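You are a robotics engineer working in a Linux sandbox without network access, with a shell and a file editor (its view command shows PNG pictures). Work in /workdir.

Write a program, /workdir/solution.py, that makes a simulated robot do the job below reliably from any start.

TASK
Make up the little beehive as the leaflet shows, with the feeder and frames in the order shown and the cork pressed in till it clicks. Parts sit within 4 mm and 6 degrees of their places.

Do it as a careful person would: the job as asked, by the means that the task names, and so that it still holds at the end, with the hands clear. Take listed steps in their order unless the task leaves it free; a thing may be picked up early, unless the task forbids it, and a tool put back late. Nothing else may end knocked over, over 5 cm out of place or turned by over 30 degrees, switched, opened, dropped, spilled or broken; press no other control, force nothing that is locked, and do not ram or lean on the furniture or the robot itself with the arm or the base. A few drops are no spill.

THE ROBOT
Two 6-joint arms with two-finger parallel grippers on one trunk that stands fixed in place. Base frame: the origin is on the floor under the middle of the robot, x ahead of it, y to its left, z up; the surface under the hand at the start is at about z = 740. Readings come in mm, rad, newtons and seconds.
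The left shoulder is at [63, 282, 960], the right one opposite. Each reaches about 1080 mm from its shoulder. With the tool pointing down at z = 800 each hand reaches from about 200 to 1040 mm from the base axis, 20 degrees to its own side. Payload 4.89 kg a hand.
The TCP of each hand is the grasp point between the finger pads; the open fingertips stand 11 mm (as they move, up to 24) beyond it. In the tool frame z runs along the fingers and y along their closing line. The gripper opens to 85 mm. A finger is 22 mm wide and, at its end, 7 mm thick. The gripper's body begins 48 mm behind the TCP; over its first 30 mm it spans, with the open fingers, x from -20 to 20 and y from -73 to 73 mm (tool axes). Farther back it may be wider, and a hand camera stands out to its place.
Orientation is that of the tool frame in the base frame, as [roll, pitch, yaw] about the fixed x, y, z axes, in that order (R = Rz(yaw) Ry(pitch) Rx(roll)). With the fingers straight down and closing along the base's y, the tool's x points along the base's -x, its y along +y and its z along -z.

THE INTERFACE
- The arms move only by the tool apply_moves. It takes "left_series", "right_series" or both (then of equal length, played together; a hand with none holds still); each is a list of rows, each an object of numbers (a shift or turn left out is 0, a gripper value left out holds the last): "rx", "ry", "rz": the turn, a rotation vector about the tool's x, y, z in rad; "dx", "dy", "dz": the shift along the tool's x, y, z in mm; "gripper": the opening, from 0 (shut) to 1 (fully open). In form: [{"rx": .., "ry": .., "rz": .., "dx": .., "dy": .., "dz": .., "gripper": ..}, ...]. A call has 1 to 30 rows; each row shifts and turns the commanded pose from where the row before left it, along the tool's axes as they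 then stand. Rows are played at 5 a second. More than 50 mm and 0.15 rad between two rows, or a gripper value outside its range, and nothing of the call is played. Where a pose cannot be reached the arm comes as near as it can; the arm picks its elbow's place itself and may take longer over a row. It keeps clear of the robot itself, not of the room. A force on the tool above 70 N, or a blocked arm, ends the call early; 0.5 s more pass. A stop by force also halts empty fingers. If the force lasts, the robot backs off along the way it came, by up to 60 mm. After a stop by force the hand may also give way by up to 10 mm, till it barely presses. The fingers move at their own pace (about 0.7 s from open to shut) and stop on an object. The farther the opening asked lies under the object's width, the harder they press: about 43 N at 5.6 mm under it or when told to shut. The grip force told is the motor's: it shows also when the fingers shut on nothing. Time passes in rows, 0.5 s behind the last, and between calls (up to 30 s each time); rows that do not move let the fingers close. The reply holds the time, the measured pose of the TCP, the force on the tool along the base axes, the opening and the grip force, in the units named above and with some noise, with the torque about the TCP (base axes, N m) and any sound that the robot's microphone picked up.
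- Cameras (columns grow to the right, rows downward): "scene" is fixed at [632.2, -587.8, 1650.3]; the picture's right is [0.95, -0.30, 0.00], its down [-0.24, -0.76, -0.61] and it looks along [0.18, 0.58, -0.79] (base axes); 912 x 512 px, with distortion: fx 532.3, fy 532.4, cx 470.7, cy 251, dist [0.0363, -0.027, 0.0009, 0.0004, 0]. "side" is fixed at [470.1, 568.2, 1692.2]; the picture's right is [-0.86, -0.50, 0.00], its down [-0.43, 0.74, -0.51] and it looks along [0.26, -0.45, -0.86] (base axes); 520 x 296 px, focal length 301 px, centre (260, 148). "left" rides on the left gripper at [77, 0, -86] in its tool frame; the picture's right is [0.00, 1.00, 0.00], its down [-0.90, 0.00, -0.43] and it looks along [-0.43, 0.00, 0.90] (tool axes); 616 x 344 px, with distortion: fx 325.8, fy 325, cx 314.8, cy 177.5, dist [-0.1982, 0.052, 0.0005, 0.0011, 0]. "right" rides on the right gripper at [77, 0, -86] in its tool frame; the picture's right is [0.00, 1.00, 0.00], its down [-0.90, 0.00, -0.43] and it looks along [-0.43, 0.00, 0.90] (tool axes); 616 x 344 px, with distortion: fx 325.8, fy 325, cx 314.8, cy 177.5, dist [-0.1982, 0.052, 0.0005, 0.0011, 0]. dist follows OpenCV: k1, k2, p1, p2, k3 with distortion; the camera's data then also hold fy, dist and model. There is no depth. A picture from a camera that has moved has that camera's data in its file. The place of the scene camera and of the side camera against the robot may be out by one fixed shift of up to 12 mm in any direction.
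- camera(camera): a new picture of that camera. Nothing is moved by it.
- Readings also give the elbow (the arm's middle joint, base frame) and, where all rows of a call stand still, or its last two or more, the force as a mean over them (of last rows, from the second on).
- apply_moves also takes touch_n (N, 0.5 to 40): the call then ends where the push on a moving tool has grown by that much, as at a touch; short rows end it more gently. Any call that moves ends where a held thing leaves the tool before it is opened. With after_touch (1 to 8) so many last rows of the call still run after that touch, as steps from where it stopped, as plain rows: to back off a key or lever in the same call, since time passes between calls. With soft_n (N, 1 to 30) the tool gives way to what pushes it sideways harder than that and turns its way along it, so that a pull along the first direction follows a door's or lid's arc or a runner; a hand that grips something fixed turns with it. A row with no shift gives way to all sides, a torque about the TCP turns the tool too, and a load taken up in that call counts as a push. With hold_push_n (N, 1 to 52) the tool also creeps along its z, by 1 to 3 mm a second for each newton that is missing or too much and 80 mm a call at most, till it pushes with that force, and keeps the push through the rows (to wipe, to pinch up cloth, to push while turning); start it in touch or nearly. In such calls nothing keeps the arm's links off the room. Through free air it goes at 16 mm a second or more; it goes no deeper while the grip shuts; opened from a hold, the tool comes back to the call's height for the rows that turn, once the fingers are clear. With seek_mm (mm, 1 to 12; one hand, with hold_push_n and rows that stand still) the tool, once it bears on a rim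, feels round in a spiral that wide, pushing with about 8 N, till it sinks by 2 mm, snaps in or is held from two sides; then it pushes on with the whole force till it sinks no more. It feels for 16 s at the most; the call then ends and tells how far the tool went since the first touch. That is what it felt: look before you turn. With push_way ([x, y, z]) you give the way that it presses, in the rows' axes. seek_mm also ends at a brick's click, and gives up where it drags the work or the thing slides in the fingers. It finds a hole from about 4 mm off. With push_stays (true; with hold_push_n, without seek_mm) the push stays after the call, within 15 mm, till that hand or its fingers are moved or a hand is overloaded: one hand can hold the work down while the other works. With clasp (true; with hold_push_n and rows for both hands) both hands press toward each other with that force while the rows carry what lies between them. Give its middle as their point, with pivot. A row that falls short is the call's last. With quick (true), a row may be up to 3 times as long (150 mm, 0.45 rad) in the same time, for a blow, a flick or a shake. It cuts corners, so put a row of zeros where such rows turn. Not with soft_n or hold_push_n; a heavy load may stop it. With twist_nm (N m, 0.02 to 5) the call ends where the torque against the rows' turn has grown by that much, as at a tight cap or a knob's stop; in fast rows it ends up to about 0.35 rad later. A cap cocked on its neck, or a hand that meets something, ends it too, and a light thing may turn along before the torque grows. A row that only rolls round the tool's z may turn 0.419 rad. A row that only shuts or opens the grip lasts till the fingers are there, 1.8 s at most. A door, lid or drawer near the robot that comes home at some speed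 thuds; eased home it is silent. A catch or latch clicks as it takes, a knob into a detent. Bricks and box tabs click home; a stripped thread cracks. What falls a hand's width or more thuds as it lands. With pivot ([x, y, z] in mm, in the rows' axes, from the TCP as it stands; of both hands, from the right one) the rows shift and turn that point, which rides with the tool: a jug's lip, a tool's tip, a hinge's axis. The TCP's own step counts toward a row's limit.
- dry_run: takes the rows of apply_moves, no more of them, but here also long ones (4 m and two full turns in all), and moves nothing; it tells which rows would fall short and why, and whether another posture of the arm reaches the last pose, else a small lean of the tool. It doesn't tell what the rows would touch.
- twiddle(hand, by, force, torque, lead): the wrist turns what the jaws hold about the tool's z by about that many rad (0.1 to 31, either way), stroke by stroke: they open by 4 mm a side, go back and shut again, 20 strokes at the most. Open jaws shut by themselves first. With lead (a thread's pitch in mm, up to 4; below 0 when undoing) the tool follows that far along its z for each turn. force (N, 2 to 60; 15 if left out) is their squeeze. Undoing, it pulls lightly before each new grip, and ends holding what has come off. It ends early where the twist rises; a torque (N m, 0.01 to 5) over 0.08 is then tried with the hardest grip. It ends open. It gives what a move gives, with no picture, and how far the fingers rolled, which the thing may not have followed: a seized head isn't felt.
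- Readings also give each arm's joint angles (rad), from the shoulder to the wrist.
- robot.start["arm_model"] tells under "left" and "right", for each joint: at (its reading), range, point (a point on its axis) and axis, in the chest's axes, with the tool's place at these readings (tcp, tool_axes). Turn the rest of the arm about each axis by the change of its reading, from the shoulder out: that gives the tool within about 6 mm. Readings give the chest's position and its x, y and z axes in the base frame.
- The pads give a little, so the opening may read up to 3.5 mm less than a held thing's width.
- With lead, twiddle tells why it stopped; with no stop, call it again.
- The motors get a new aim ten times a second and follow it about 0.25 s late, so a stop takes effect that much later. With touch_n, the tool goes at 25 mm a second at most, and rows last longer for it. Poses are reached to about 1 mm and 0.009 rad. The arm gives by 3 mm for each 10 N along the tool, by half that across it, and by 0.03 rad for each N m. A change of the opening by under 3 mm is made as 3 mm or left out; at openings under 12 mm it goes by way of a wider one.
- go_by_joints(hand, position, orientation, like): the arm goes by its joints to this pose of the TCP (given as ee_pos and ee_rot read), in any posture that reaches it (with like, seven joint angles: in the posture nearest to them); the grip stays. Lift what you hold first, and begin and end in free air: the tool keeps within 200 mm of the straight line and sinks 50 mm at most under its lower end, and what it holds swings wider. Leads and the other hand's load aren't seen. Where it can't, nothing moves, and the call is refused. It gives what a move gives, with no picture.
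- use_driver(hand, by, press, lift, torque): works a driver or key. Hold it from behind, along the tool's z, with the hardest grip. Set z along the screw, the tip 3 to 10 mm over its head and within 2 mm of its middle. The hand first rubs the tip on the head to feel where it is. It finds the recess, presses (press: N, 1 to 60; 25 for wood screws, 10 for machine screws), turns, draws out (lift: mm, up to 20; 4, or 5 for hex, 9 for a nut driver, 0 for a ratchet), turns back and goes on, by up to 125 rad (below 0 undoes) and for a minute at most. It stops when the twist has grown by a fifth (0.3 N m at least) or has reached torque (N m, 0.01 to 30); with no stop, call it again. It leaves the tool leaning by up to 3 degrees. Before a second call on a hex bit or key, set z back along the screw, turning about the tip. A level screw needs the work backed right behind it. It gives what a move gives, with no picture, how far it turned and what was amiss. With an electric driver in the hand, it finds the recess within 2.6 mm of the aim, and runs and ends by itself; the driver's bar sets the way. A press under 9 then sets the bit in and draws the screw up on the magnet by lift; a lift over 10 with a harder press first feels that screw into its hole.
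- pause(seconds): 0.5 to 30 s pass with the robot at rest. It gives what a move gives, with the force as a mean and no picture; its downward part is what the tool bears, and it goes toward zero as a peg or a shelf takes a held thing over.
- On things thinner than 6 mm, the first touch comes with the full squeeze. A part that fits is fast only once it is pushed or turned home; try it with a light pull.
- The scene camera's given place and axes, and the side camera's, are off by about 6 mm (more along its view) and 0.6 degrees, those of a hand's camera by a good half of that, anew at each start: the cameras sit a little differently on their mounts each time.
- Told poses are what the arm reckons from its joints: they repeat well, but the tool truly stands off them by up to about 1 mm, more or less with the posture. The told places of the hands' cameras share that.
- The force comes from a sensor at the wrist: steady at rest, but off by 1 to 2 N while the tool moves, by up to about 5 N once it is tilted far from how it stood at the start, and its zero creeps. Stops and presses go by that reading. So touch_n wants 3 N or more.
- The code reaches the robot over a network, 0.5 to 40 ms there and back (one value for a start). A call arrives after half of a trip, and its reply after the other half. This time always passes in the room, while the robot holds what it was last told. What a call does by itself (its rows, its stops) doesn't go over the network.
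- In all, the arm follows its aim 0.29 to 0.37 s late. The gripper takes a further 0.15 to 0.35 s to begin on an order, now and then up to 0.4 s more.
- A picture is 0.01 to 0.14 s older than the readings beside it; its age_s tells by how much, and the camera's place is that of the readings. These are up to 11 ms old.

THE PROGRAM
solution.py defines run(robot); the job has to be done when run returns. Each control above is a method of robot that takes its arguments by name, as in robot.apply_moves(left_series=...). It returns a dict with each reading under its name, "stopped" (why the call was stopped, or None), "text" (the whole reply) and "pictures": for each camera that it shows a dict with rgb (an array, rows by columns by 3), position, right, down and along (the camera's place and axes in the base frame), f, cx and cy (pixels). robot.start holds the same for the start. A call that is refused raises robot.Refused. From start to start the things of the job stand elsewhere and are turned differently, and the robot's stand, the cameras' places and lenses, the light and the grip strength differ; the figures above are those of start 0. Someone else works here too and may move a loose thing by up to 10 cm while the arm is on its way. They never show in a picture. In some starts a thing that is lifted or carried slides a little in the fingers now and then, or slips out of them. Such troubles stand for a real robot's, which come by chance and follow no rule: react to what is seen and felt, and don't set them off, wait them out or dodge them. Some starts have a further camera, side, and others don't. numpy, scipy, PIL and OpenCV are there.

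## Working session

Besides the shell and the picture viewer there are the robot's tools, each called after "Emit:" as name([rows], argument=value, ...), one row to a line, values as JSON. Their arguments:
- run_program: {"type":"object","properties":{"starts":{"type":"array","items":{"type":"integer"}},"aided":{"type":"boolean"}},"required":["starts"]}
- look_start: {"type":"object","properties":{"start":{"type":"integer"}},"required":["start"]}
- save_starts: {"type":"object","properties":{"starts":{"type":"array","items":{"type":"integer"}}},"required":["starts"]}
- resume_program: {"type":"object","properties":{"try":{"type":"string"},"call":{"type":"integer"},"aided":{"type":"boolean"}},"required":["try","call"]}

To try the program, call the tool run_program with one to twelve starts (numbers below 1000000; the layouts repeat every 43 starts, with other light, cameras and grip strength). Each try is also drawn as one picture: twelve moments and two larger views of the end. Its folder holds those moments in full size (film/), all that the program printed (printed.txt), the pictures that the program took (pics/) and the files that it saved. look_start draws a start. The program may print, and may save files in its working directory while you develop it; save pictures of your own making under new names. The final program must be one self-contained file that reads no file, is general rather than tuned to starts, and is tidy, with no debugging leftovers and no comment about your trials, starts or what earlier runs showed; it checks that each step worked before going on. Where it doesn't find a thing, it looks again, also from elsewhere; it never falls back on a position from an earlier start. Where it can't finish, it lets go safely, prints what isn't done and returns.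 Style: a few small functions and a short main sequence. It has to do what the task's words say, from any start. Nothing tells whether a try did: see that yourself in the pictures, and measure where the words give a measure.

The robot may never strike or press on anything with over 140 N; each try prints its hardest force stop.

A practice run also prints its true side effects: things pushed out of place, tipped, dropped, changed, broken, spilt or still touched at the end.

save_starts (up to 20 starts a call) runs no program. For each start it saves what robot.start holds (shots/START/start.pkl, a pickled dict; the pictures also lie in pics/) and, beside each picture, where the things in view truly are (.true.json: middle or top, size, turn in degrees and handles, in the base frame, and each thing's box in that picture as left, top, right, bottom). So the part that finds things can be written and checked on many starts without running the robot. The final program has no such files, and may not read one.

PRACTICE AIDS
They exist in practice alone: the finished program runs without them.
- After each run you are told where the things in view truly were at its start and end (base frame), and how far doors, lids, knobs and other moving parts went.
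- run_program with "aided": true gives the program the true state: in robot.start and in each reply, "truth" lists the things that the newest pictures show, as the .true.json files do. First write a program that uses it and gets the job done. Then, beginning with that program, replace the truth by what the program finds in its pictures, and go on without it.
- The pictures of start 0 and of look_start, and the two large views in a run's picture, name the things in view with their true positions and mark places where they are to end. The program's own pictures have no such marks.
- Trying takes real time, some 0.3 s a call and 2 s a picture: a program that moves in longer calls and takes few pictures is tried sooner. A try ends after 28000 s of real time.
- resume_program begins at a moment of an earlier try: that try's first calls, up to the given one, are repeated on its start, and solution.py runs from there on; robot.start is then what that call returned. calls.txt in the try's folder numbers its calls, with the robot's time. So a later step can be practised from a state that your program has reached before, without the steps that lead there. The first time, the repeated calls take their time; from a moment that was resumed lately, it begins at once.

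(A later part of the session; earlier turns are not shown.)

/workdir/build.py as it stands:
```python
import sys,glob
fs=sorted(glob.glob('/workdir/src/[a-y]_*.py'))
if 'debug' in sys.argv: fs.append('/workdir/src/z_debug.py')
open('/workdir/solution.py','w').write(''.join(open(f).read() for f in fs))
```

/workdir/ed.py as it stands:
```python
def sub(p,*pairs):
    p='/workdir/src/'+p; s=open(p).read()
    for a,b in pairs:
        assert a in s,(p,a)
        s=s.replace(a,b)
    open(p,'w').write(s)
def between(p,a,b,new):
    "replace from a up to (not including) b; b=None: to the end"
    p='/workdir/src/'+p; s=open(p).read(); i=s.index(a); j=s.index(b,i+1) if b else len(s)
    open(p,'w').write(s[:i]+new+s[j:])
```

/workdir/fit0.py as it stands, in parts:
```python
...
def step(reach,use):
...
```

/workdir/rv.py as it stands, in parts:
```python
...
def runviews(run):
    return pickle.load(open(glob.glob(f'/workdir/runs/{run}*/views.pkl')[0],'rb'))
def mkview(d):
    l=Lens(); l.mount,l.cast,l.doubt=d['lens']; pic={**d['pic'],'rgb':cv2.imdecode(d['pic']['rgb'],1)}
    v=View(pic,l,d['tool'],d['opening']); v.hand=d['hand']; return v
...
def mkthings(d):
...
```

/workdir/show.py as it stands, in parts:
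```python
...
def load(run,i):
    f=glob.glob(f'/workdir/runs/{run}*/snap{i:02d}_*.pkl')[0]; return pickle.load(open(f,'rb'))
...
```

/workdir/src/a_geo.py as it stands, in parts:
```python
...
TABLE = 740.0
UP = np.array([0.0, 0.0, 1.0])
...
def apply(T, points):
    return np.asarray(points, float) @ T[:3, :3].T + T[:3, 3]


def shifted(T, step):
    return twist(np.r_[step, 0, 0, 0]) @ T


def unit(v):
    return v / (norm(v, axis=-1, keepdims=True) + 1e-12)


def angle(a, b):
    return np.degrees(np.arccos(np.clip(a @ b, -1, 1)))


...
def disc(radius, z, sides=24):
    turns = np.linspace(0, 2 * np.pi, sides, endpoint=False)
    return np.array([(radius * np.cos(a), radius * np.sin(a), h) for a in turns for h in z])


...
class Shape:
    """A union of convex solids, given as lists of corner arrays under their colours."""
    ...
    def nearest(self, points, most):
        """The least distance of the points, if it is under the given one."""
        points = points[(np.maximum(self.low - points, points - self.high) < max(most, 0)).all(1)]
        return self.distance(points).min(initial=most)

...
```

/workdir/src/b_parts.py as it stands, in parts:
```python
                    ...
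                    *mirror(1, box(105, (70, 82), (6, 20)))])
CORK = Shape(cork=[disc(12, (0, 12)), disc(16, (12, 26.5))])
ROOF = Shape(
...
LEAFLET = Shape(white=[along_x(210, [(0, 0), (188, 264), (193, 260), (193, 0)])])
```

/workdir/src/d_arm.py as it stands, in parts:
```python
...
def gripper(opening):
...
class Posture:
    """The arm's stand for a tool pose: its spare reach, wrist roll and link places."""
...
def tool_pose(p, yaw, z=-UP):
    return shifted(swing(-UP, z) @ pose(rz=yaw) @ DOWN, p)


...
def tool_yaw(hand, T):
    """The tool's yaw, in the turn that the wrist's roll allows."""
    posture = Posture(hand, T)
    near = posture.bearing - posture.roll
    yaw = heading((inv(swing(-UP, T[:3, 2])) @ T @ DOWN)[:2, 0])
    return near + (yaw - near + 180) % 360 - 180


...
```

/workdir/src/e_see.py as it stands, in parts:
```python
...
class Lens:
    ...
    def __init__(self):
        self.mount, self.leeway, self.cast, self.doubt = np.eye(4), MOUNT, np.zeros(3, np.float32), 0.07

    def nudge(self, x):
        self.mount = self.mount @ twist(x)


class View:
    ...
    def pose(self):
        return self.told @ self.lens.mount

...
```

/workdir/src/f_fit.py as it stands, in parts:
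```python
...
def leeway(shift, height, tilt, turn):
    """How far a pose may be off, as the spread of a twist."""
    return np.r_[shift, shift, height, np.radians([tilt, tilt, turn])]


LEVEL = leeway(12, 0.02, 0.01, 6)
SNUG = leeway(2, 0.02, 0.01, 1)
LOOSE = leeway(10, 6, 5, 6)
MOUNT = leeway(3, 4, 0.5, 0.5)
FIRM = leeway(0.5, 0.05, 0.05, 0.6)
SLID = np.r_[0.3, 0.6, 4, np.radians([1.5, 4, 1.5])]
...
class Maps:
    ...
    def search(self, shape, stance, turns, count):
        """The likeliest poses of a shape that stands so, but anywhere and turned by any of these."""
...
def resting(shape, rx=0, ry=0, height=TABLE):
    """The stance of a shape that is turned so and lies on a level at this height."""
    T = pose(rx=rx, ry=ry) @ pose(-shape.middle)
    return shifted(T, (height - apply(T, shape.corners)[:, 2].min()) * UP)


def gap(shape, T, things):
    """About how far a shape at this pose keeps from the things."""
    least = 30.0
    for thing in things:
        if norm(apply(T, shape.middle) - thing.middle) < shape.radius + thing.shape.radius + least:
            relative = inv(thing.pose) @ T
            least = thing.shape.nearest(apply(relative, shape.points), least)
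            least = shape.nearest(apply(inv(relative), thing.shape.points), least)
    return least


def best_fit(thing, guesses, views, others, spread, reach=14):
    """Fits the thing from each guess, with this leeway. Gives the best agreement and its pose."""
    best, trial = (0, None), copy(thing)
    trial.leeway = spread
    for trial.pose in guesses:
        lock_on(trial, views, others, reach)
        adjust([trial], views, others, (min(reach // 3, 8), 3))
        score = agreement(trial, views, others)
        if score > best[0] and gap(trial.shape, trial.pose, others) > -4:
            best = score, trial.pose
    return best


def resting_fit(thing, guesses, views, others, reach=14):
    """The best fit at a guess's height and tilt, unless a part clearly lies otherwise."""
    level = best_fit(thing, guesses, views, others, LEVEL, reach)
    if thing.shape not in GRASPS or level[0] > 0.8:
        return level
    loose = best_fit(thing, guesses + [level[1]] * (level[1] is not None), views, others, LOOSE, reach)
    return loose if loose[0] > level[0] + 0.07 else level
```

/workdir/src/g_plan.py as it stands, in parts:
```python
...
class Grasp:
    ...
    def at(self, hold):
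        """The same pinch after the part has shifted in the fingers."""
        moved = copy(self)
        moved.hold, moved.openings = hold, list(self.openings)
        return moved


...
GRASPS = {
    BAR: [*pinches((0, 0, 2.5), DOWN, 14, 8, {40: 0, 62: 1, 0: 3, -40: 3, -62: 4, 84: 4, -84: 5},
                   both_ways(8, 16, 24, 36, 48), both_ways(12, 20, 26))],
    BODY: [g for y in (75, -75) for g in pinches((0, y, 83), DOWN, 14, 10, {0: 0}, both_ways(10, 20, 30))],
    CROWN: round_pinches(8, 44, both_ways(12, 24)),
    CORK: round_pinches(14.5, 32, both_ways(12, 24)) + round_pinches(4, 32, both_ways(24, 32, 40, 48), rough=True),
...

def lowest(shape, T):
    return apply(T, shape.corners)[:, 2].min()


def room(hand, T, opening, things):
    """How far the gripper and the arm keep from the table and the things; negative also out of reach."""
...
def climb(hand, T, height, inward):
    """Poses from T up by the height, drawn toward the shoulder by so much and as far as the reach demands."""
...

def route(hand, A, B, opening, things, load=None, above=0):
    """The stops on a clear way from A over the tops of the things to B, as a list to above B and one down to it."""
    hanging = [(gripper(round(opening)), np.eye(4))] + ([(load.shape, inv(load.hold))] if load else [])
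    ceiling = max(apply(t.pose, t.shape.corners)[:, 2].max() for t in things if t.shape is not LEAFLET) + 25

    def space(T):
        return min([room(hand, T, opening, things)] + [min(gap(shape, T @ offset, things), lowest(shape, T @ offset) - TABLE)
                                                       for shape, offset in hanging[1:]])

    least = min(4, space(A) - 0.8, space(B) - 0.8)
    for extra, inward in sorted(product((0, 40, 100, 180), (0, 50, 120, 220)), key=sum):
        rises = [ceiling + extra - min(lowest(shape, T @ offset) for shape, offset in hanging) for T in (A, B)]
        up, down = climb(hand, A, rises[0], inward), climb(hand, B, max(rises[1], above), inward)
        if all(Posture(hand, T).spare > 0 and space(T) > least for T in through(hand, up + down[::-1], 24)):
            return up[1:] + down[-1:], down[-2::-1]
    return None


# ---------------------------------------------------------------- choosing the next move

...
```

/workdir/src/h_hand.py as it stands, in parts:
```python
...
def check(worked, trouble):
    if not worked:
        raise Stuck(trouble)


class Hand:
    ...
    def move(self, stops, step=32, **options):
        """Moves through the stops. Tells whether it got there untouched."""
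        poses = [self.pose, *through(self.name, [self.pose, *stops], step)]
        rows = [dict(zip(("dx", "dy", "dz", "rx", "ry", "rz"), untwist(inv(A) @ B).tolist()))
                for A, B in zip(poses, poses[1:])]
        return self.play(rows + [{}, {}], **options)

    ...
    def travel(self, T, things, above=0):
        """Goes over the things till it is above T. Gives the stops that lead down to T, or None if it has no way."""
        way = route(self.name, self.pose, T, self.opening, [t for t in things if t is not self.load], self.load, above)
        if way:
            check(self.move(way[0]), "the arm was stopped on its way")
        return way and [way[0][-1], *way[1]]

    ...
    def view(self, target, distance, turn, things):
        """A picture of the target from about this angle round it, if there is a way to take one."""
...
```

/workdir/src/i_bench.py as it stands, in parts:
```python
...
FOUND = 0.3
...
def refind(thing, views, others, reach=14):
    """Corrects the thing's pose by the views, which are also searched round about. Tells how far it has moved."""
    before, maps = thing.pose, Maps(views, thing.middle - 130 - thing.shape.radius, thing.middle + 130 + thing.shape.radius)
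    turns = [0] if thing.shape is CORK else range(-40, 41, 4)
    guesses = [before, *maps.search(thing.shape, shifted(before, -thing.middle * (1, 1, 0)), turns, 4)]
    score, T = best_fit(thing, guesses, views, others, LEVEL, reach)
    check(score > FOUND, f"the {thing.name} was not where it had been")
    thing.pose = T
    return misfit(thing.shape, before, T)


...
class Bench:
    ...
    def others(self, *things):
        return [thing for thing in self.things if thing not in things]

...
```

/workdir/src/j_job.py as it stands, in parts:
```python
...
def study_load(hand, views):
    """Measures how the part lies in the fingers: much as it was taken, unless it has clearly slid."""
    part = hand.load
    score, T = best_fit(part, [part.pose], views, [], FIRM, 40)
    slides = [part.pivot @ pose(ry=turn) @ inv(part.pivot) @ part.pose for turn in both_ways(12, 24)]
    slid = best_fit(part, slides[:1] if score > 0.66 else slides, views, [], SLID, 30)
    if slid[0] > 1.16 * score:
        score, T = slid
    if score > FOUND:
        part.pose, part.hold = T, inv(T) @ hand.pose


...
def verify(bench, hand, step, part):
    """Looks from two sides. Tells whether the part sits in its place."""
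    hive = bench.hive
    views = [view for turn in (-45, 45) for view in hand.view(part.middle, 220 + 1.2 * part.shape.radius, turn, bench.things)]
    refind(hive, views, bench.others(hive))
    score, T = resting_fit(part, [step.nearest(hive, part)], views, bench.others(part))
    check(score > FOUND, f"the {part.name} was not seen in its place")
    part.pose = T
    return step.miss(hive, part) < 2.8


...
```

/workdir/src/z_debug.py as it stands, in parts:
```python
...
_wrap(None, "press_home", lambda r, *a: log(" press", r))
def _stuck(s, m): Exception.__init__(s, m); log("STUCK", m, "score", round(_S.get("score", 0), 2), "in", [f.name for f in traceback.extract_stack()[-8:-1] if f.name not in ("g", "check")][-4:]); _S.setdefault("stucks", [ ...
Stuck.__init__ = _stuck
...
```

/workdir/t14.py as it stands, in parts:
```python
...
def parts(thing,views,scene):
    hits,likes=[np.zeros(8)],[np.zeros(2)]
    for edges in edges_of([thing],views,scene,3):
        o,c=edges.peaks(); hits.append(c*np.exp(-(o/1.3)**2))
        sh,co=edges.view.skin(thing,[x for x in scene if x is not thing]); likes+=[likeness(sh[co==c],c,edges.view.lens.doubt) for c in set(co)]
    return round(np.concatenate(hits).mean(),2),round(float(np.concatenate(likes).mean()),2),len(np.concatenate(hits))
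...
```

View /workdir/pics/a.png

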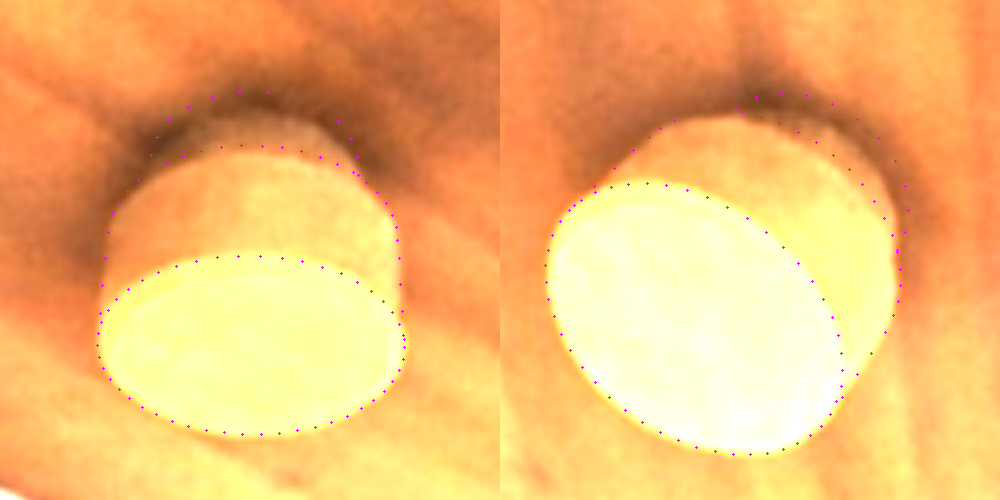

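```bash
cd /workdir && python - <<'E'
from ed import *
sub('b_parts.py',('CORK = Shape(cork=[disc(12, (0, 12)), disc(16, (12, 26.5))])',
'CORK = Shape(cork=[np.vstack([disc(9.5, [0]), disc(11.8, (3, 12.3))]), np.vstack([disc(15.9, (12.3, 25)), disc(13.8, [26.5])])])'))
sub('f_fit.py',('FIRM = leeway(0.5, 0.05, 0.05, 0.6)','FIRM = np.r_[0.15, 0.6, 0.05, np.radians([0.05, 0.05, 0.6])]'),
('''        if score > best[0] and gap(trial.shape, trial.pose, others) > -4:''','''        if score > best[0] and min(gap(trial.shape, trial.pose, others), lowest(trial.shape, trial.pose) - TABLE) > -4:'''),
('''def gap(shape, T, things):''','''def lowest(shape, T):
    return apply(T, shape.corners)[:, 2].min()


def gap(shape, T, things):'''),
('''    return shifted(T, (height - apply(T, shape.corners)[:, 2].min()) * UP)''','''    return shifted(T, (height - lowest(shape, T)) * UP)'''))
between('f_fit.py','def resting_fit',None,'''def likelier(plain, other, margin=0.06):
    """Of two fits the plain one, unless the other is clearly better."""
    return other if other[0] > plain[0] + margin else plain


def resting_fit(thing, guesses, views, others, reach=14):
    """The best fit at a guess's height and tilt, unless a part clearly lies otherwise."""
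    level = best_fit(thing, guesses, views, others, LEVEL, reach)
    if thing.shape not in GRASPS or level[0] > 0.8 or not all(view.lens.learnt for view in views):
        return level
    return likelier(level, best_fit(thing, guesses + [level[1]] * (level[1] is not None), views, others, LOOSE, reach))
''')
sub('e_see.py',('''        self.mount, self.leeway, self.cast, self.doubt = np.eye(4), MOUNT, np.zeros(3, np.float32), 0.07
''','''        self.mount, self.leeway, self.cast, self.doubt = np.eye(4), MOUNT, np.zeros(3, np.float32), 0.07

    @property
    def learnt(self):
        return self.doubt < 0.07
'''))
between('d_arm.py','def between',None,'''def between(hand, A, B, step=32, about=(0, 0, 0)):
    """The poses that lead smoothly from A to B, one a row. The tool's point about goes straight."""
    a, b, p, q = tool_yaw(hand, A), tool_yaw(hand, B), apply(A, about), apply(B, about)
    turn = abs(b - a) + angle(A[:3, 2], B[:3, 2])
    count = int(max((norm(q - p) + np.radians(turn) * norm(about)) / step, turn / min(5.5, step / 3))) + 1
    shares = np.arange(1, count + 1) / count
    shares -= 0.4 * np.sin(2 * np.pi * shares) / (2 * np.pi)
    return [tool_pose((1 - t) * p + t * q, (1 - t) * a + t * b, unit((1 - t) * A[:3, 2] + t * B[:3, 2])) @ pose(np.negative(about))
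            for t in shares]


def through(hand, stops, step=32, load=None):
    about = apply(inv(load.hold), load.shape.middle) if load else (0, 0, 0)
    return [T for A, B in zip(stops, stops[1:]) for T in between(hand, A, B, step, about)]
''')
sub('g_plan.py',('''def lowest(shape, T):
    return apply(T, shape.corners)[:, 2].min()


''',''))
between('g_plan.py','def route(','# ---------------------------------------------------------------- choosing','''def skyline(things):
    """A function that tells how high the table and the things on it reach, near each of some points."""
    def cells(points):
        return tuple((points[:, :2] / 4 + (0, 300)).clip(0, 599).astype(int).T)

    tops, points = np.full((600, 600), TABLE), np.vstack([apply(thing.pose, thing.shape.points) for thing in things])
    np.maximum.at(tops, cells(points), points[:, 2])
    tops = cv2.dilate(tops, cv2.getStructuringElement(cv2.MORPH_ELLIPSE, (13, 13)))
    return lambda points: tops[cells(points)]


def route(hand, A, B, opening, things, load=None, above=0):
    """The stops on a clear way from A to above B, and those from there down to B.

    An empty hand passes over all parts. A load goes only as high as it must, so that it cannot fall far.
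    """
    hanging = np.vstack([gripper(round(opening)).points, *([apply(inv(load.hold), load.shape.points)] if load else [])])
    ceiling = TABLE if load else max(apply(t.pose, t.shape.corners)[:, 2].max() for t in things if t.shape is not LEAFLET)
    tops = skyline([thing for thing in things if thing.shape is not LEAFLET])

    def need(T):
        points = apply(T, hanging)
        return T[2, 3] + 25 + np.max(np.maximum(tops(points), ceiling) - points[:, 2])

    def space(T):
        return min(room(hand, T, opening, things), gap(load.shape, T @ inv(load.hold), things) if load else 30)

    least = min(4, space(A) - 0.8, space(B) - 0.8)
    for extra, inward in sorted(product((0, 40, 100, 180), (0, 50, 120, 220)), key=sum):
        ends = [climb(hand, T, 0, inward)[-1] for T in (A, B)]
        line = [ends[0], *through(hand, ends, 20, load)]
        needs, rows = np.array([need(T) for T in line]) + extra, np.arange(len(line))
        first = np.maximum.accumulate(needs.clip(A[2, 3]))
        last = np.maximum.accumulate(needs.clip(B[2, 3] + above)[::-1])[::-1]
        k = np.argmin(first * rows + last * rows[::-1]) if load else None
        heights = (first[k], last[k]) if load else (max(needs), max(*needs, B[2, 3] + above))
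        stair = [shifted(line[k], (h - line[k][2, 3]) * UP) for h in heights] if load else []
        up, down = (climb(hand, T, h - T[2, 3], inward) for T, h in zip((A, B), heights))
        if all(Posture(hand, T).spare > 0 and space(T) > least for T in through(hand, up + stair + down[::-1], 24, load)):
            return up[1:] + stair + down[-1:], down[-2::-1]
    return None


''')
sub('h_hand.py',('''        poses = [self.pose, *through(self.name, [self.pose, *stops], step)]''','''        poses = [self.pose, *through(self.name, [self.pose, *stops], step, self.load)]'''),
('''            check(self.move(way[0]), "the arm was stopped on its way")''','''            check(self.move(way[0], 24 if self.load else 32), "the arm was stopped on its way")'''))
sub('i_bench.py',('''    guesses = [before, *maps.search(thing.shape, shifted(before, -thing.middle * (1, 1, 0)), turns, 4)]
    score, T = best_fit(thing, guesses, views, others, LEVEL, reach)
''','''    guesses = [before, *maps.search(thing.shape, shifted(before, -thing.middle * (1, 1, 0)), turns, 4)]
    score, T = likelier(best_fit(thing, [before], views, others, SNUG, reach), best_fit(thing, guesses, views, others, LEVEL, reach))
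'''))
between('j_job.py','    part = hand.load\n    score, T = best_fit(part, [part.pose], views, [], FIRM','    if score > FOUND:','''    part = hand.load
    slides = [shifted(part.pose, -depth * UP) for depth in (0, 10)]
    score, T = likelier(best_fit(part, [part.pose], views, [], FIRM, 12), best_fit(part, slides, views, [], SLID, 30), 0.12)
''')
sub('j_job.py',('''    score, T = resting_fit(part, [step.nearest(hive, part)], views, bench.others(part))
''','''    goal, others = [step.nearest(hive, part)], bench.others(part)
    score, T = likelier(best_fit(part, goal, views, others, SNUG), resting_fit(part, goal, views, others))
'''))
E
python t18.py 013_start6 013_start2 013_start4 | grep cork; cat t11.py; sed -n 18,60p runs/013_start6/log.txt | cut -c1-170
```

```text
115 cork plan [ 0.4  0.  -0.1] | firm 0.65 [ 0.5  0.  -0.1] | slid 0.71 r1.09 [ 1.2  0.2 -1.5] [-1.4 -0.   0.4] tilt 0 0 0
116 cork plan [ 1.6 -0.6  0.4] | firm 0.58 [ 1.  -0.9  0.4] | slid 0.57 r0.98 [ 2.7 -0.4 -3.5] [-3.8 -0.4  6. ] tilt 0 6 0
117 cork plan [ 1.1 -0.4 -0.3] | firm 0.55 [ 0.6 -0.6 -0.6] | slid 0.63 r1.14 [ 4.  -0.4 -5.3] [-4.9  1.5  8.7] tilt 26 34 26
135 cork plan [1.7 0.8 0. ] | firm 0.63 [ 1.7  0.8 -0.1] | slid 0.70 r1.10 [ 2.3  0.8 -1.1] [-1.2  0.2  0.1] tilt 0 0 0
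70 cork plan [ 1.7  0.  -1.3] | firm 0.57 [ 1.1  0.7 -1.2] | slid 0.65 r1.15 [ 2.   0.8 -2.9] [-1.4 -0.   0.5] tilt 0 0 0
71 cork plan [ 1.6  0.2 -1.1] | firm 0.53 [ 1.3  1.  -1.1] | slid 0.70 r1.31 [ 1.7  1.  -2.5] [-1.2 -0.2  0.6] tilt 4 3 4
74 cork plan [ 1.1 -0.5 -0.3] | firm 0.80 [ 1.1  0.3 -0.3] | slid 0.80 r1.00 [ 1.3  0.6 -0.7] [-0.4 -1.8 -0.1] tilt 0 2 0
75 cork plan [ 1.4 -0.2  0.9] | firm 0.60 [1.  0.5 0.7] | slid 0.62 r1.04 [ 1.6  0.8 -0.9] [-1.8  1.  -1.5] tilt 27 25 27
86 cork plan [ 1.7 -0.4 -0. ] | firm 0.75 [ 1.2  0.3 -0. ] | slid 0.81 r1.09 [ 2.1  0.3 -1.6] [-1.6  0.2  0.2] tilt 0 0 0
87 cork plan [ 1.4 -0.1  0.4] | firm 0.72 [ 0.9 -0.   0.4] | slid 0.77 r1.07 [ 1.2 -0.1 -0.5] [-0.9  0.5 -0.8] tilt 0 1 0
from t9 import *
def desc(j):
    T=j.source.pose@j.grasp.hold
    return f"{j.part.name.split()[-1]}:{j.hand[0]}{j.cost:.0f}/l{angle(T[:3,2],-UP):.0f}{'R' if j.grasp.rough else ''}"
for s in list(map(int,sys.argv[1:])) or range(43):
    t0=time.time(); th=scene(s); fl=[t for t in th if t.name=='hive floor'][0]; o=[]
    for t in th: t.failed=[]
    loose=[t for t in th if t.shape in GRASPS]
    area=cv2.convexHull(np.vstack([outline(t.shape,t.pose) for t in th if t.shape is not LEAFLET]))[:,0]
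    for n,p in ORDER:
        part=[t for t in loose if t.name==n][0]
        goals=[fl.pose@pose(p,rz=a) for a in range(0,360,30 if part.shape is CORK else 180)]
        for k in range(5):
            j=next_job(part,goals,th,loose,area)
            if not j: o.append('FAIL:'+n); break
            t=next(iter(j.targets())); h,g=j.hand,j.grasp; j.part.hold=g.hold
            r1=route(h,tool_pose((380,540*SIDE[h],1120),0),j.source.pose@g.hold@BACK,j.source.opening(h,g)[0],th)
            r2=route(h,shifted(j.source.pose@g.hold,j.source.rise*UP),shifted(t.pose@g.hold,t.rise*UP),g.width,j.source.others,j.part)
            j.part.pose=t.pose
            r3=route(h,t.pose@g.hold@BACK,tool_pose((380,540*SIDE[h],1120),0),t.opening(h,g)[0],th)
            if j.cost>4.5 or not j.final or not(r1 and r2 and r3): o.append(desc(j)+('' if j.final else f'>{t.pose[:3,3].round()}')+''.join(f' NOROUTE{i}' for i,r in enumerate((r1,r2,r3)) if not r))
            if j.final: break
        part.pose=goals[0]; loose.remove(part)
    print(s,f'{time.time()-t0:.0f}s',' '.join(o),flush=True)
[38 102s 154r]  refind entrance bar [13] 0.88 moved 0.8 err[-0.  -1.9 -0. ] y-0.3 t0.0/0
[43 108s 163r]  load [14] 0.74 d [ 1.1 -1.2 -0.  -0.  -0.  -0.1] err[-0.7 -1.2  0.6] y-0.2 t0.0/0 w 14.0
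[45 112s 170r]  load [15] 0.79 d [ 0.   0.8 -0.  -0.  -0.   0.2] err[ 0.  -0.7  2.3] y0.3 t0.1/2 w 14.0
[45 112s 170r]  refind hive [15] 0.79 moved 0.6 err[-0.  -0.3  0. ] y-0.4 t0.0/0
[47 118s 177r]  load [16] 0.78 d [ 0.1 -0.4  0.  -0.  -0.  -0.1] err[-0.3 -1.1  2.5] y0.3 t0.2/2 w 14.0
[47 118s 178r]  refind hive [16] 0.77 moved 38.1 err[-38.1   1.    0. ] y-0.3 t0.0/0
[47 118s 178r] STUCK the hive moved score 0.77 in ['run', 'do_step', 'advance', 'seat']
[50 125s 190r]  load [17] 0.73 d [-0.3 -0.5  0.  -0.   0.  -0.1] err[-1.5 -0.4  1.8] y0.2 t0.1/2 w 14.0
[55 137s 209r]   stop left row 7 : touch  [844.7, 36.0, 767.6] [0.1, -0.2, 0.6] 14.0
[55 137s 209r]  down [ 0.1 -0.5  1.1 -0.1  1.   0.2]
[58 147s 218r] SURVEY
[75 172s 256r]  spot hive 0.81 err[-0.7 -0.3  0. ] y-0.4 t0.0/0
[75 172s 256r] surveyed [('hive', 'err[-0.7 -0.3  0. ] y-0.4 t0.0/0'), ('holder', 'err[-0.4  0.2  0.5] y-0.1 t0.0/0')] [array([-0.9,  0.5,  2.2, -0.3, -0.2, -0. ]), array
[75 172s 256r] PICK entrance bar right final cost 2.1 lean 0 hold [-40.    0.   26.9   0.  180.    0. ] rise 24
[78 180s 266r]  refind entrance bar [26] 0.87 moved 1.5 err[-0.6  0.8 -0. ] y0.1 t0.0/0
[80 185s 272r]  refind entrance bar [27] 0.86 moved 0.6 err[-0.5  0.2  0. ] y0.2 t0.0/0
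[87 195s 284r]  load [28] 0.73 d [ 0.  -0.   0.  -0.  -0.   0.2] err[-0.2  0.5 -0.4] y0.0 t0.0/0 w 14.0
[89 200s 294r]  load [29] 0.75 d [-0.4 -0.8 -0.  -0.  -0.   0.2] err[-0.3 -0.   0.5] y-0.5 t0.3/0 w 14.0
[89 200s 294r]  refind hive [29] 0.82 moved 0.6 err[-0.1 -0.5  0. ] y-0.5 t0.0/0
[91 205s 306r]  load [30] 0.76 d [ 0.3  0.4  0.  -0.  -0.  -0. ] err[-0.4  0.  -0.4] y-0.5 t0.3/0 w 14.0
[91 205s 306r]  refind hive [30] 0.78 moved 0.3 err[-0.1 -0.2  0. ] y-0.5 t0.0/0
[95 211s 319r]   stop right row 11 : touch  [624.4, 71.7, 791.3] [1.0, -0.3, 0.9] 14.0
[95 211s 319r]  down [ 0.4 -0.2  0.9 -0.5  0.1  0. ]
[96 211s 320r]  load [31] 0.72 d [ 0.1 -0.4  0.   0.  -0.   0.1] err[-0.2 -0.1 -0.1] y0.4 t0.5/0 w 14.0
[96 211s 320r]  refind hive [31] 0.73 moved 0.2 err[-0.2 -0.4  0. ] y-0.5 t0.0/0
[102 223s 337r]  refind hive [32, 33] 0.8 moved 0.4 err[-0.5 -0.3  0. ] y-0.5 t0.0/0
[102 223s 337r] VERIFY entrance bar True 0.82 [ 1.2 -0.1  0.   0.   0.  -0.1] err[ 0.3  0.2 -1. ] y0.4 t0.0/0
[102 223s 337r] ADDED entrance bar [ -1.2 -75.4  23.   -0.    0.  179.9]
[103 229s 346r] PICK body left final cost 0.3 lean 0 hold [ -0.   75.  107.4   0.  180.    0. ] rise 24
[106 234s 356r]  refind body [34] 0.75 moved 0.3 err[-1.3  0.   0.5] y0.1 t0.0/0
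[108 240s 367r]  refind body [35] 0.68 moved 0.6 err[-0.7  0.1  0.5] y0.2 t0.0/0
[115 250s 383r]  load [36] 0.76 d [ 0.5 -0.8  0.  -0.1 -0.  -0. ] err[0.2 0.  0.1] y0.2 t0.2/0 w 14.0
[117 260s 405r]  post True [ 581. -214. 1088.]
[119 260s 407r]  load [37, 38] 0.74 d [ 0.3 -0.4 12.8 -1.7  0.8  0.1] err[-0.3 -0.  -0.5] y-0.3 t2.0/2 w 14.0
[119 260s 407r]  refind hive [37, 38] 0.78 moved 0.2 err[-0.4 -0.2  0. ] y-0.5 t0.0/0
[122 264s 416r]  load [39, 40] 0.71 d [ 0.   0.   0.  -0.1  0.   0. ] err[-0.9 -0.3 -0.4] y0.3 t0.3/0 w 14.0
[122 264s 416r]  refind hive [39, 40] 0.55 moved 0.6 err[-0.8 -0.5  0. ] y-0.4 t0.0/0
[126 271s 433r]   stop left row 11 : touch  [664.4, 69.4, 899.5] [-0.6, -0.2, -2.2] 14.0
[126 271s 433r]  down [ 0.5 -0.6  1.  -0.3  0.1  0.2]
[128 271s 435r]  load [41, 42] 0.72 d [ 0.2 -0.   0.  -0.1  0.  -0. ] err[-1.2 -0.5 -0.6] y-0.3 t0.2/0 w 14.0
[128 271s 435r]  refind hive [41, 42] 0.49 moved 0.6 err[-0.4 -0.1  0. ] y-0.4 t0.0/0
[135 290s 464r]  refind hive [43, 44] 0.47 moved 1.3 err[-0.1 -1.4  0. ] y-0.3 t0.0/0
[135 290s 464r] VERIFY body True 0.77 [-0.2  0.5  0.  -0.  -0.  -0.2] err[-1.  -0.6 -0.5] y-0.4 t0.0/0
```

```bash
cd /workdir && python - <<'E'
from ed import *
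sub('j_job.py',('''    slides = [shifted(part.pose, -depth * UP) for depth in (0, 10)]
''','''    slides = [shifted(part.pose, -depth * UP) for depth in (0, 10) if part.shape is not CORK]
'''))
sub('z_debug.py',('< 4, "ABORT"','< 6, "ABORT"'))
E
cat > t19.py <<'E'
from t18 import *
for run,ns in (('013_start6',(113,114)),('013_start2',(133,134)),('013_start4',(68,69,72,73,84,85))):
    D=runviews(run)
    for n in ns:
        d=D[n]; v=mkview(d); T=mkthings(d); th=[t for t in T if t.name=='cork'][0]
        t=[t for t in d['truth'] if 'cork' in t['name']][0]
        s,P=best_fit(th,[th.pose],[v],[x for x in T if x is not th],LEVEL,24)
        print(n,round(s,2),((apply(P,CORK.middle)-t['centre'])@d['tool'][:3,:3]).round(1))
E
python t19.py; cat t9.py | head -20; timeout 500 python t11.py 2 6 7 9 29 37
```

```text
113 0.6 [ 0.2  0.5 -0.2]
114 0.53 [ 0.1  0.1 -0.3]
133 0.67 [ 1.1  1.1 -0.2]
134 0.61 [ 1.2  0.9 -0.3]
68 0.83 [ 0.9  0.2 -0.7]
69 0.73 [ 0.6  0.  -0.6]
72 0.79 [ 1.  -0.4 -0.2]
73 0.8 [ 0.7 -0.5 -0.2]
84 0.74 [ 1.  -0.6 -0.3]
85 0.78 [ 1.  -0.4 -0.3]
from dev import *
leaf=pickle.load(open('leaf.pkl','rb'))
def scene(s):
    th=layout(s); T=leaf[s].copy(); h=[t for t in th if t.name=='frame holder'][0]
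    T[0,3]=max(T[0,3],h.pose[0,3]+145)
    while gap(LEAFLET,T,th)<10: T[0,3]+=4
    if s in RUN9:
        L=[t for t in true_things(load9(s)[2]) if t.name=='hive leaflet']
        if L: T=L[0].pose
    if s in RUN9:
        f=[t for t in th if t.name=='frame feeder'][0]
        if f.t['tilt']:
            V,_,_=load9c(s); f.leeway=LOOSE; f.pose=best_fit(f,f.alt,V,[t for t in th if t is not f])[1]
    return th+[Thing('leaflet',LEAFLET,T)]
ORDER=[('entrance bar',(0,-75,23)),('hive body',(0,0,39)),('frame feeder',(-76,0,150)),('brood frame',(0,0,150)),('brood frame',(38,0,150)),('honey frame',(-38,0,150)),('honey frame',(76,0,150)),('crown board',(0,0,154)),('cork stopper',(0,0,165)),('hive roof',(0,0,154))]
def desc(plan,src):
    c,h,g,t=plan; T=src.pose@g.hold
    return f"{h[0]}{c:.0f}/l{angle(T[:3,2],-UP):.0f}{'R' if g.rough else ''}"
if __name__=='__main__':
  for s in list(map(int,sys.argv[1:])) or range(43):Traceback (most recent call last):
  File "/workdir/t11.py", line 6, in <module>
    t0=time.time(); th=scene(s); fl=[t for t in th if t.name=='hive floor'][0]; o=[]
                       ~~~~~^^^
  File "/workdir/t9.py", line 13, in scene
    V,_,_=load9c(s); f.leeway=LOOSE; f.pose=best_fit(f,f.alt,V,[t for t in th if t is not f])[1]
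                                            ~~~~~~~~^^^^^^^^^^^^^^^^^^^^^^^^^^^^^^^^^^^^^^^^^
TypeError: best_fit() missing 1 required positional argument: 'spread'
```

```bash
cd /workdir && sed -i 's/if t is not f\])\[1\]/if t is not f],LOOSE)[1]/' t9.py && timeout 550 python t11.py 2 6 7 9 29 37
```

```text
2 6s 
6 5s 
7 3s 
9 9s feeder:l6/l12R>[594. 438. 834.]
29 4s feeder:l6/l30 NOROUTE1
37 14s bar:r6/l24 stopper:l9/l32R>[641. 180. 740.] NOROUTE1
```

```bash
cd /workdir && python build.py debug
```

```text
(no output)
```

Emit:
run_program(starts=[6,9], aided=true)

```text
start 6: the program ran to its end; ended at 693 s after 335 calls; force stops 0; side effects: none; picture: runs/014_start6/film.png
truly, at the start (base frame, mm): hive floor middle [662.0, 11.0, 766.0], turned 178.0 degrees; entrance bar middle [889.0, 25.0, 748.0], turned -55.0 degrees; hive body middle [604.0, 341.0, 797.0], turned -90.0 degrees; frame feeder middle [877.0, 237.0, 801.0], turned -80.0 degrees; honey frame middle [862.0, 324.0, 800.0], turned -80.0 degrees; brood frame middle [854.0, 367.0, 800.0], turned -80.0 degrees; brood frame middle [884.0, 194.0, 800.0], turned -80.0 degrees; honey frame middle [869.0, 280.0, 800.0], turned -80.0 degrees; crown board middle [621.0, -282.0, 751.0], turned -89.0 degrees; hive roof middle [847.0, -356.0, 782.0], turned -98.0 degrees; cork stopper middle [806.0, -169.0, 753.0], turned 160.0 degrees; frame holder middle [869.0, 280.0, 793.0], turned -80.0 degrees
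truly, at the end (base frame, mm): hive floor middle [662.0, 11.0, 766.0], turned 178.0 degrees; entrance bar middle [665.0, 69.0, 772.0], turned -3.0 degrees; hive body middle [661.0, -5.0, 837.0], turned 177.0 degrees; frame feeder middle [586.0, -3.0, 844.0], turned 177.0 degrees; honey frame middle [622.0, -4.0, 843.0], turned -3.0 degrees; brood frame middle [661.0, -5.0, 843.0], turned 178.0 degrees; brood frame middle [698.0, -7.0, 843.0], turned 177.0 degrees; honey frame middle [736.0, -9.0, 843.0], turned -3.0 degrees; crown board middle [662.0, -6.0, 906.0], turned 177.0 degrees; hive roof middle [662.0, -7.0, 929.0], turned 177.0 degrees; cork stopper middle [662.0, -6.0, 919.0], turned 10.0 degrees
built 10 views 103 stucks []

start 9: the program ran to its end; ended at 783 s after 356 calls; force stops 0; side effects: none; picture: runs/014_start9/film.png
truly, at the start (base frame, mm): hive floor middle [634.0, 51.0, 766.0], turned -95.0 degrees; entrance bar middle [789.0, 79.0, 748.0], turned -92.0 degrees; hive body middle [590.0, 374.0, 797.0], turned -90.0 degrees; frame feeder middle [859.0, -4.0, 751.0], turned 169.0 degrees; honey frame middle [795.0, 426.0, 800.0], turned -98.0 degrees; brood frame middle [802.0, 470.0, 800.0], turned -98.0 degrees; brood frame middle [777.0, 296.0, 800.0], turned -98.0 degrees; honey frame middle [789.0, 383.0, 800.0], turned -98.0 degrees; crown board middle [580.0, -230.0, 751.0], turned -90.0 degrees; hive roof middle [788.0, -263.0, 782.0], turned -93.0 degrees; cork stopper middle [858.0, 174.0, 753.0], turned -23.0 degrees; frame holder middle [789.0, 383.0, 793.0], turned -98.0 degrees
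truly, at the end (base frame, mm): hive floor middle [634.0, 51.0, 766.0], turned -95.0 degrees; entrance bar middle [575.0, 56.0, 772.0], turned -95.0 degrees; hive body middle [650.0, 49.0, 837.0], turned -95.0 degrees; frame feeder middle [643.0, -27.0, 844.0], turned 85.0 degrees; honey frame middle [658.0, 124.0, 843.0], turned -95.0 degrees; brood frame middle [654.0, 86.0, 843.0], turned -95.0 degrees; brood frame middle [651.0, 48.0, 843.0], turned -95.0 degrees; honey frame middle [647.0, 11.0, 843.0], turned -95.0 degrees; crown board middle [651.0, 47.0, 906.0], turned -96.0 degrees; hive roof middle [651.0, 47.0, 929.0], turned -95.0 degrees; cork stopper middle [651.0, 47.0, 919.0], turned 150.0 degrees
built 10 views 105 stucks []
```

```bash
cd /workdir; tail -32 runs/014_start6/log.txt | cut -c1-170; echo; grep -n "feeder\|PICK\|stop \|down" runs/014_start9/log.txt | sed -n 8,40p | cut -c1-170
```

```text
[280 576s 951r]  load [86] 0 d [ 0.   1.   0.   0.  -0.  -0.1] err[-0.4 -0.4  0.3] y17.3 t0.0/0 w 31.6
[283 585s 968r]  load [87] 0 d [-0.8 -0.8 -0.1 -0.  -0.1  0.1] err[-0.5  0.7  0.3] y17.1 t0.4/0 w 31.6
[283 585s 968r]  refind hive [87] 0.78 moved 0.4 err[0.5 0.2 0.2] y-0.3 t0.1/0
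[285 588s 973r]  load [88] 0 d [ 0.2  0.3  0.  -0.   0.   0. ] err[-0.1  0.5  0.3] y16.5 t0.4/0 w 31.6
[285 588s 974r]  refind hive [88] 0.76 moved 0.3 err[0.4 0.5 0.2] y-0.3 t0.1/0
[289 594s 986r]   stop right row 9 : touch  [661.2, -5.7, 945.4] [-0.3, -0.3, 1.2] 31.6
[289 594s 986r]  down [-0.5  0.3  1.9  0.4 -0.  -0. ]
[290 594s 987r]  load [89] 0 d [-0.4 -0.4 -0.  -0.   0.   0.2] err[-0.8  0.2 -0.5] y16.7 t0.4/0 w 31.6
[290 594s 988r]  refind hive [89] 0.74 moved 0.2 err[0.4 0.4 0.2] y-0.3 t0.1/0
[295 604s 1004r]   stop right row 11 : touch  [661.0, -6.9, 957.2] [0.7, 0.3, 1.3] 0.0
[296 606s 1012r]    right  HEARD snap [660.9, -6.8, 955.8] [-2.1, -1.9, 19.8] 0.0
[297 609s 1016r]  press snap
[301 618s 1032r]  refind hive [90, 91] 0.82 moved 0.1 err[0.4 0.3 0.2] y-0.3 t0.1/0
[301 618s 1032r] VERIFY cork True 0.66 [-0.4  0.2  0.   0.   0.  -0. ] err[-0.7 -0.6 -0.4] y17.0 t0.1/0
[301 618s 1033r] ADDED cork [  0.3   1.3 165.   -0.    0.   29.3]
[301 618s 1033r] PICK roof right final cost 0.5 lean 0 hold [ -0.    0.   91.3   0.  180.    0. ] rise 24
[304 625s 1042r]  refind roof [92] 0.79 moved 0.4 err[-0.5 -0.3 -0. ] y-0.0 t0.0/0
[306 631s 1051r]  refind roof [93] 0.79 moved 0.2 err[-0.5 -0.6 -0. ] y0.0 t0.0/0
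[313 641s 1065r]  load [94] 0.93 d [ 0.1  0.4  0.   0.  -0.  -0.1] err[-0.3 -0.4 -0.5] y0.1 t0.0/0 w 18.0
[316 653s 1090r]  post True [ 581.  234. 1160.]
[318 653s 1091r]  load [95, 96] 0.93 d [-0.  -0.5  0.   0.  -0.  -0.1] err[-1.2  0.2  0.2] y-0.0 t0.1/0 w 18.0
[318 653s 1093r]  refind hive [95, 96] 0.53 moved 1.6 err[-0.6 -0.9  0.2] y-0.3 t0.1/0
[321 657s 1101r]  load [97, 98] 0.92 d [-0.   0.2 -0.  -0.   0.  -0. ] err[-0.8 -0.2 -0.5] y-0.0 t0.1/0 w 18.0
[321 657s 1102r]  refind hive [97, 98] 0.46 moved 0.3 err[-0.5 -1.2  0.2] y-0.3 t0.1/0
[325 668s 1124r]   stop right row 26 : touch  [660.9, -6.4, 978.6] [0.1, -0.1, -2.0] 18.0
[325 668s 1124r]  down [ 0.9 -0.3  0.7  0.   0.  -0.1]
[327 668s 1126r]  load [99, 100] 0.92 d [ 0.  -0.1 -0.  -0.   0.   0. ] err[-1.2  0.1 -0.1] y-0.0 t0.0/0 w 18.0
[327 668s 1128r]  refind hive [99, 100] 0.45 moved 0.7 err[-0.8 -0.6  0.2] y-0.5 t0.1/0
[334 686s 1157r]  refind hive [101, 102] 0.43 moved 1.8 err[-0.3  1.1  0.2] y-0.9 t0.1/0
[334 686s 1157r] VERIFY roof True 0.81 [ 1.2 -2.4 -0.   0.   0.   0.5] err[-0.9  0.4 -0.8] y0.0 t0.1/0
[334 686s 1158r] ADDED roof [ -0.3   2.1 146.   -0.    0.  179.9]
[335 693s 1166r] END

47:[94 205s 316r] PICK feeder left aside cost 6.7 lean 12 hold [-18.7  78.1  -5.   74.5  60.4  60.4] rise 24
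48:[97 216s 331r]  refind feeder [31] 0.74 moved 0.7 err[-0.1  0.3 -0. ] y-14.1 t90.0/89
49:[99 223s 342r]  refind feeder [32] 0.62 moved 1.4 err[ 0.5 -0.9 -0. ] y-3.0 t90.0/89
52:[115 265s 420r]   stop left row 7 : touch  [670.9, 455.4, 829.6] [1.2, -5.7, -2.8] 10.8
53:[115 265s 420r]  down [ 0.8 -0.6  0.8 -0.4 -0.3  0.2]
54:[117 269s 425r] PICK feeder left final cost 2.3 lean 0 hold [  -0.   -14.    13.2 -127.3  127.3    0. ] rise 24
55:[121 282s 443r]  refind feeder [35] 0.88 moved 0.7 err[0.3 0.7 0. ] y0.4 t0.0/0
56:[123 288s 451r]  refind feeder [36] 0.83 moved 0.4 err[0.6 0.4 0. ] y0.4 t0.0/0
62:[139 317s 506r]   stop left row 11 : touch  [629.4, -25.1, 905.6] [0.6, -0.4, 1.3] 20.0
63:[139 317s 506r]  down [ 0.4 -0.4  0.5 -0.   0.  -0.2]
67:[146 332s 529r] VERIFY feeder True 0.7 [ 0.4 -0.1  0.   0.   0.   0.1] err[-0.   0.3 -0.2] y-0.2 t0.0/0
68:[146 332s 530r] ADDED feeder [ 76.1  -0.8 151.3   0.    0.   -0.1]
69:[146 332s 530r] PICK brood frame left final cost 1.2 lean 0 hold [   0.    14.    13.2 -127.3 -127.3   -0. ] rise 112
77:[166 372s 597r]   stop left row 11 : touch  [636.9, 50.4, 905.5] [-0.2, 0.0, 1.9] 20.0
78:[166 372s 597r]  down [ 0.2 -0.2  0.8  0.   0.1 -0.2]
84:[173 386s 617r] PICK brood frame left final cost 2.6 lean 0 hold [   0.    14.    13.2 -127.3 -127.3   -0. ] rise 112
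92:[193 428s 692r]   stop left row 10 : touch  [640.0, 87.3, 905.1] [0.2, 1.2, -0.2] 20.0
93:[193 428s 692r]  down [-0.3 -0.   0.6 -0.  -0.3  0. ]
99:[200 443s 717r] PICK honey frame left final cost 2.4 lean 0 hold [   0.    14.    13.2 -127.3 -127.3   -0. ] rise 112
107:[220 484s 792r]   stop left row 10 : touch  [633.5, 12.1, 905.4] [-0.5, 0.2, 0.7] 20.0
108:[220 484s 792r]  down [-0.1  0.   2.4 -0.3 -0.   0.3]
114:[227 499s 817r] PICK honey frame left final cost 2.3 lean 0 hold [   0.    14.    13.2 -127.3 -127.3   -0. ] rise 112
122:[247 540s 889r]   stop left row 11 : touch  [643.7, 125.7, 905.5] [0.0, -0.2, -0.2] 20.0
123:[247 540s 889r]  down [ 0.2  0.6  0.5  0.   0.1 -0.1]
129:[255 560s 919r] PICK crown board right final cost 0.7 lean 0 hold [ -0.    0.   29.9   0.  180.    0. ] rise 24
138:[278 602s 997r]   stop right row 6 : touch  [650.4, 47.6, 925.2] [-0.5, 0.3, -1.5] 46.0
139:[278 602s 997r]  down [-0.4  0.2  0.7  0.1  0.2 -0.1]
145:[288 631s 1041r] PICK cork left final cost 1.1 lean 0 hold [   0.    -0.    37.9 -155.9   90.     0. ] rise 24
153:[309 674s 1114r]   stop left row 9 : touch  [650.0, 47.3, 945.4] [0.1, -0.9, 1.4] 31.6
154:[309 674s 1114r]  down [-0.1  0.2  2.1 -0.2  0.1 -0. ]
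157:[315 684s 1131r]   stop left row 10 : touch  [651.3, 46.8, 957.8] [-0.3, 0.9, 2.4] 0.0
163:[323 706s 1176r] PICK roof right final cost 0.5 lean 0 hold [ -0.    0.   91.3   0.  180.    0. ] rise 24
172:[346 754s 1269r]   stop right row 26 : touch  [651.2, 48.2, 978.0] [-0.6, 0.7, -2.6] 18.0
```

View /workdir/runs/014_start9/film.png

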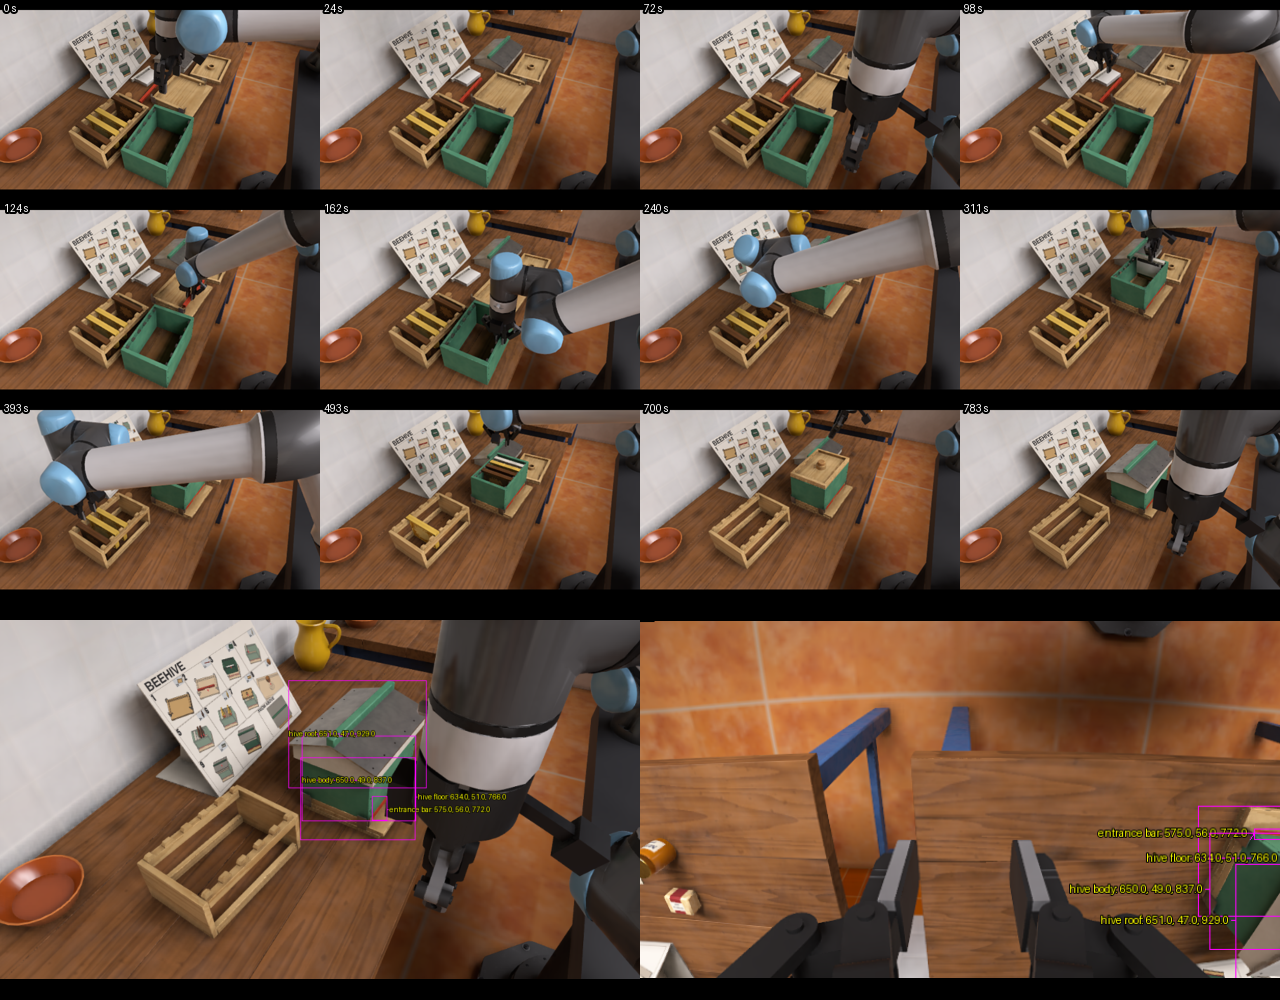

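```bash
cd /workdir && (python t11.py $(seq 0 2 42) > o1.txt 2>&1 &) ; timeout 570 python t11.py $(seq 1 2 42) > o2.txt 2>&1; sleep 5; cat o1.txt o2.txt | sort -n | awk 'NF>2 || $2+0>8'
```

```text
0 6s bar:l17/l30R>[652.   5. 740.] FAIL:cork stopper
1 6s feeder:l4/l0>[ 589. -183.  834.]
5 118s stopper:r5/l0>[594. 182. 740.] frame:l5/l0>[546. -10. 836.] frame:l5/l0>[594. 326. 836.] frame:l5/l0>[546. 158. 836.] frame:l4/l0>[546. -10. 836.]
9 8s feeder:l6/l12R>[594. 438. 834.]
10 12s stopper:r11/l48R>[702. 135. 740.]
11 3s stopper:r5/l24
12 5s bar:l12/l14R>[ 654. -189.  740.] feeder:l5/l10
13 8s stopper:r8/l32R>[ 589. -101.  740.]
17 4s bar:r15/l26R>[898. -30. 740.]
22 7s feeder:l14/l16R>[638. 141. 834.]
23 6s feeder:r5/l1R>[526. 103. 834.]
27 5s bar:l6/l36 feeder:l16/l42R>[697. 180. 834.]
29 3s feeder:l6/l30 NOROUTE1
30 3s bar:l6/l36
31 10s 
32 9s 
35 7s feeder:l5/l12R>[577. 340. 834.]
36 5s feeder:l7/l2R>[593. 183. 834.]
37 13s bar:r6/l24 stopper:l9/l32R>[641. 180. 740.] NOROUTE1
38 10s FAIL:entrance bar FAIL:frame feeder
41 4s feeder:l12/l16R>[616.  11. 834.] stopper:r6/l24
```

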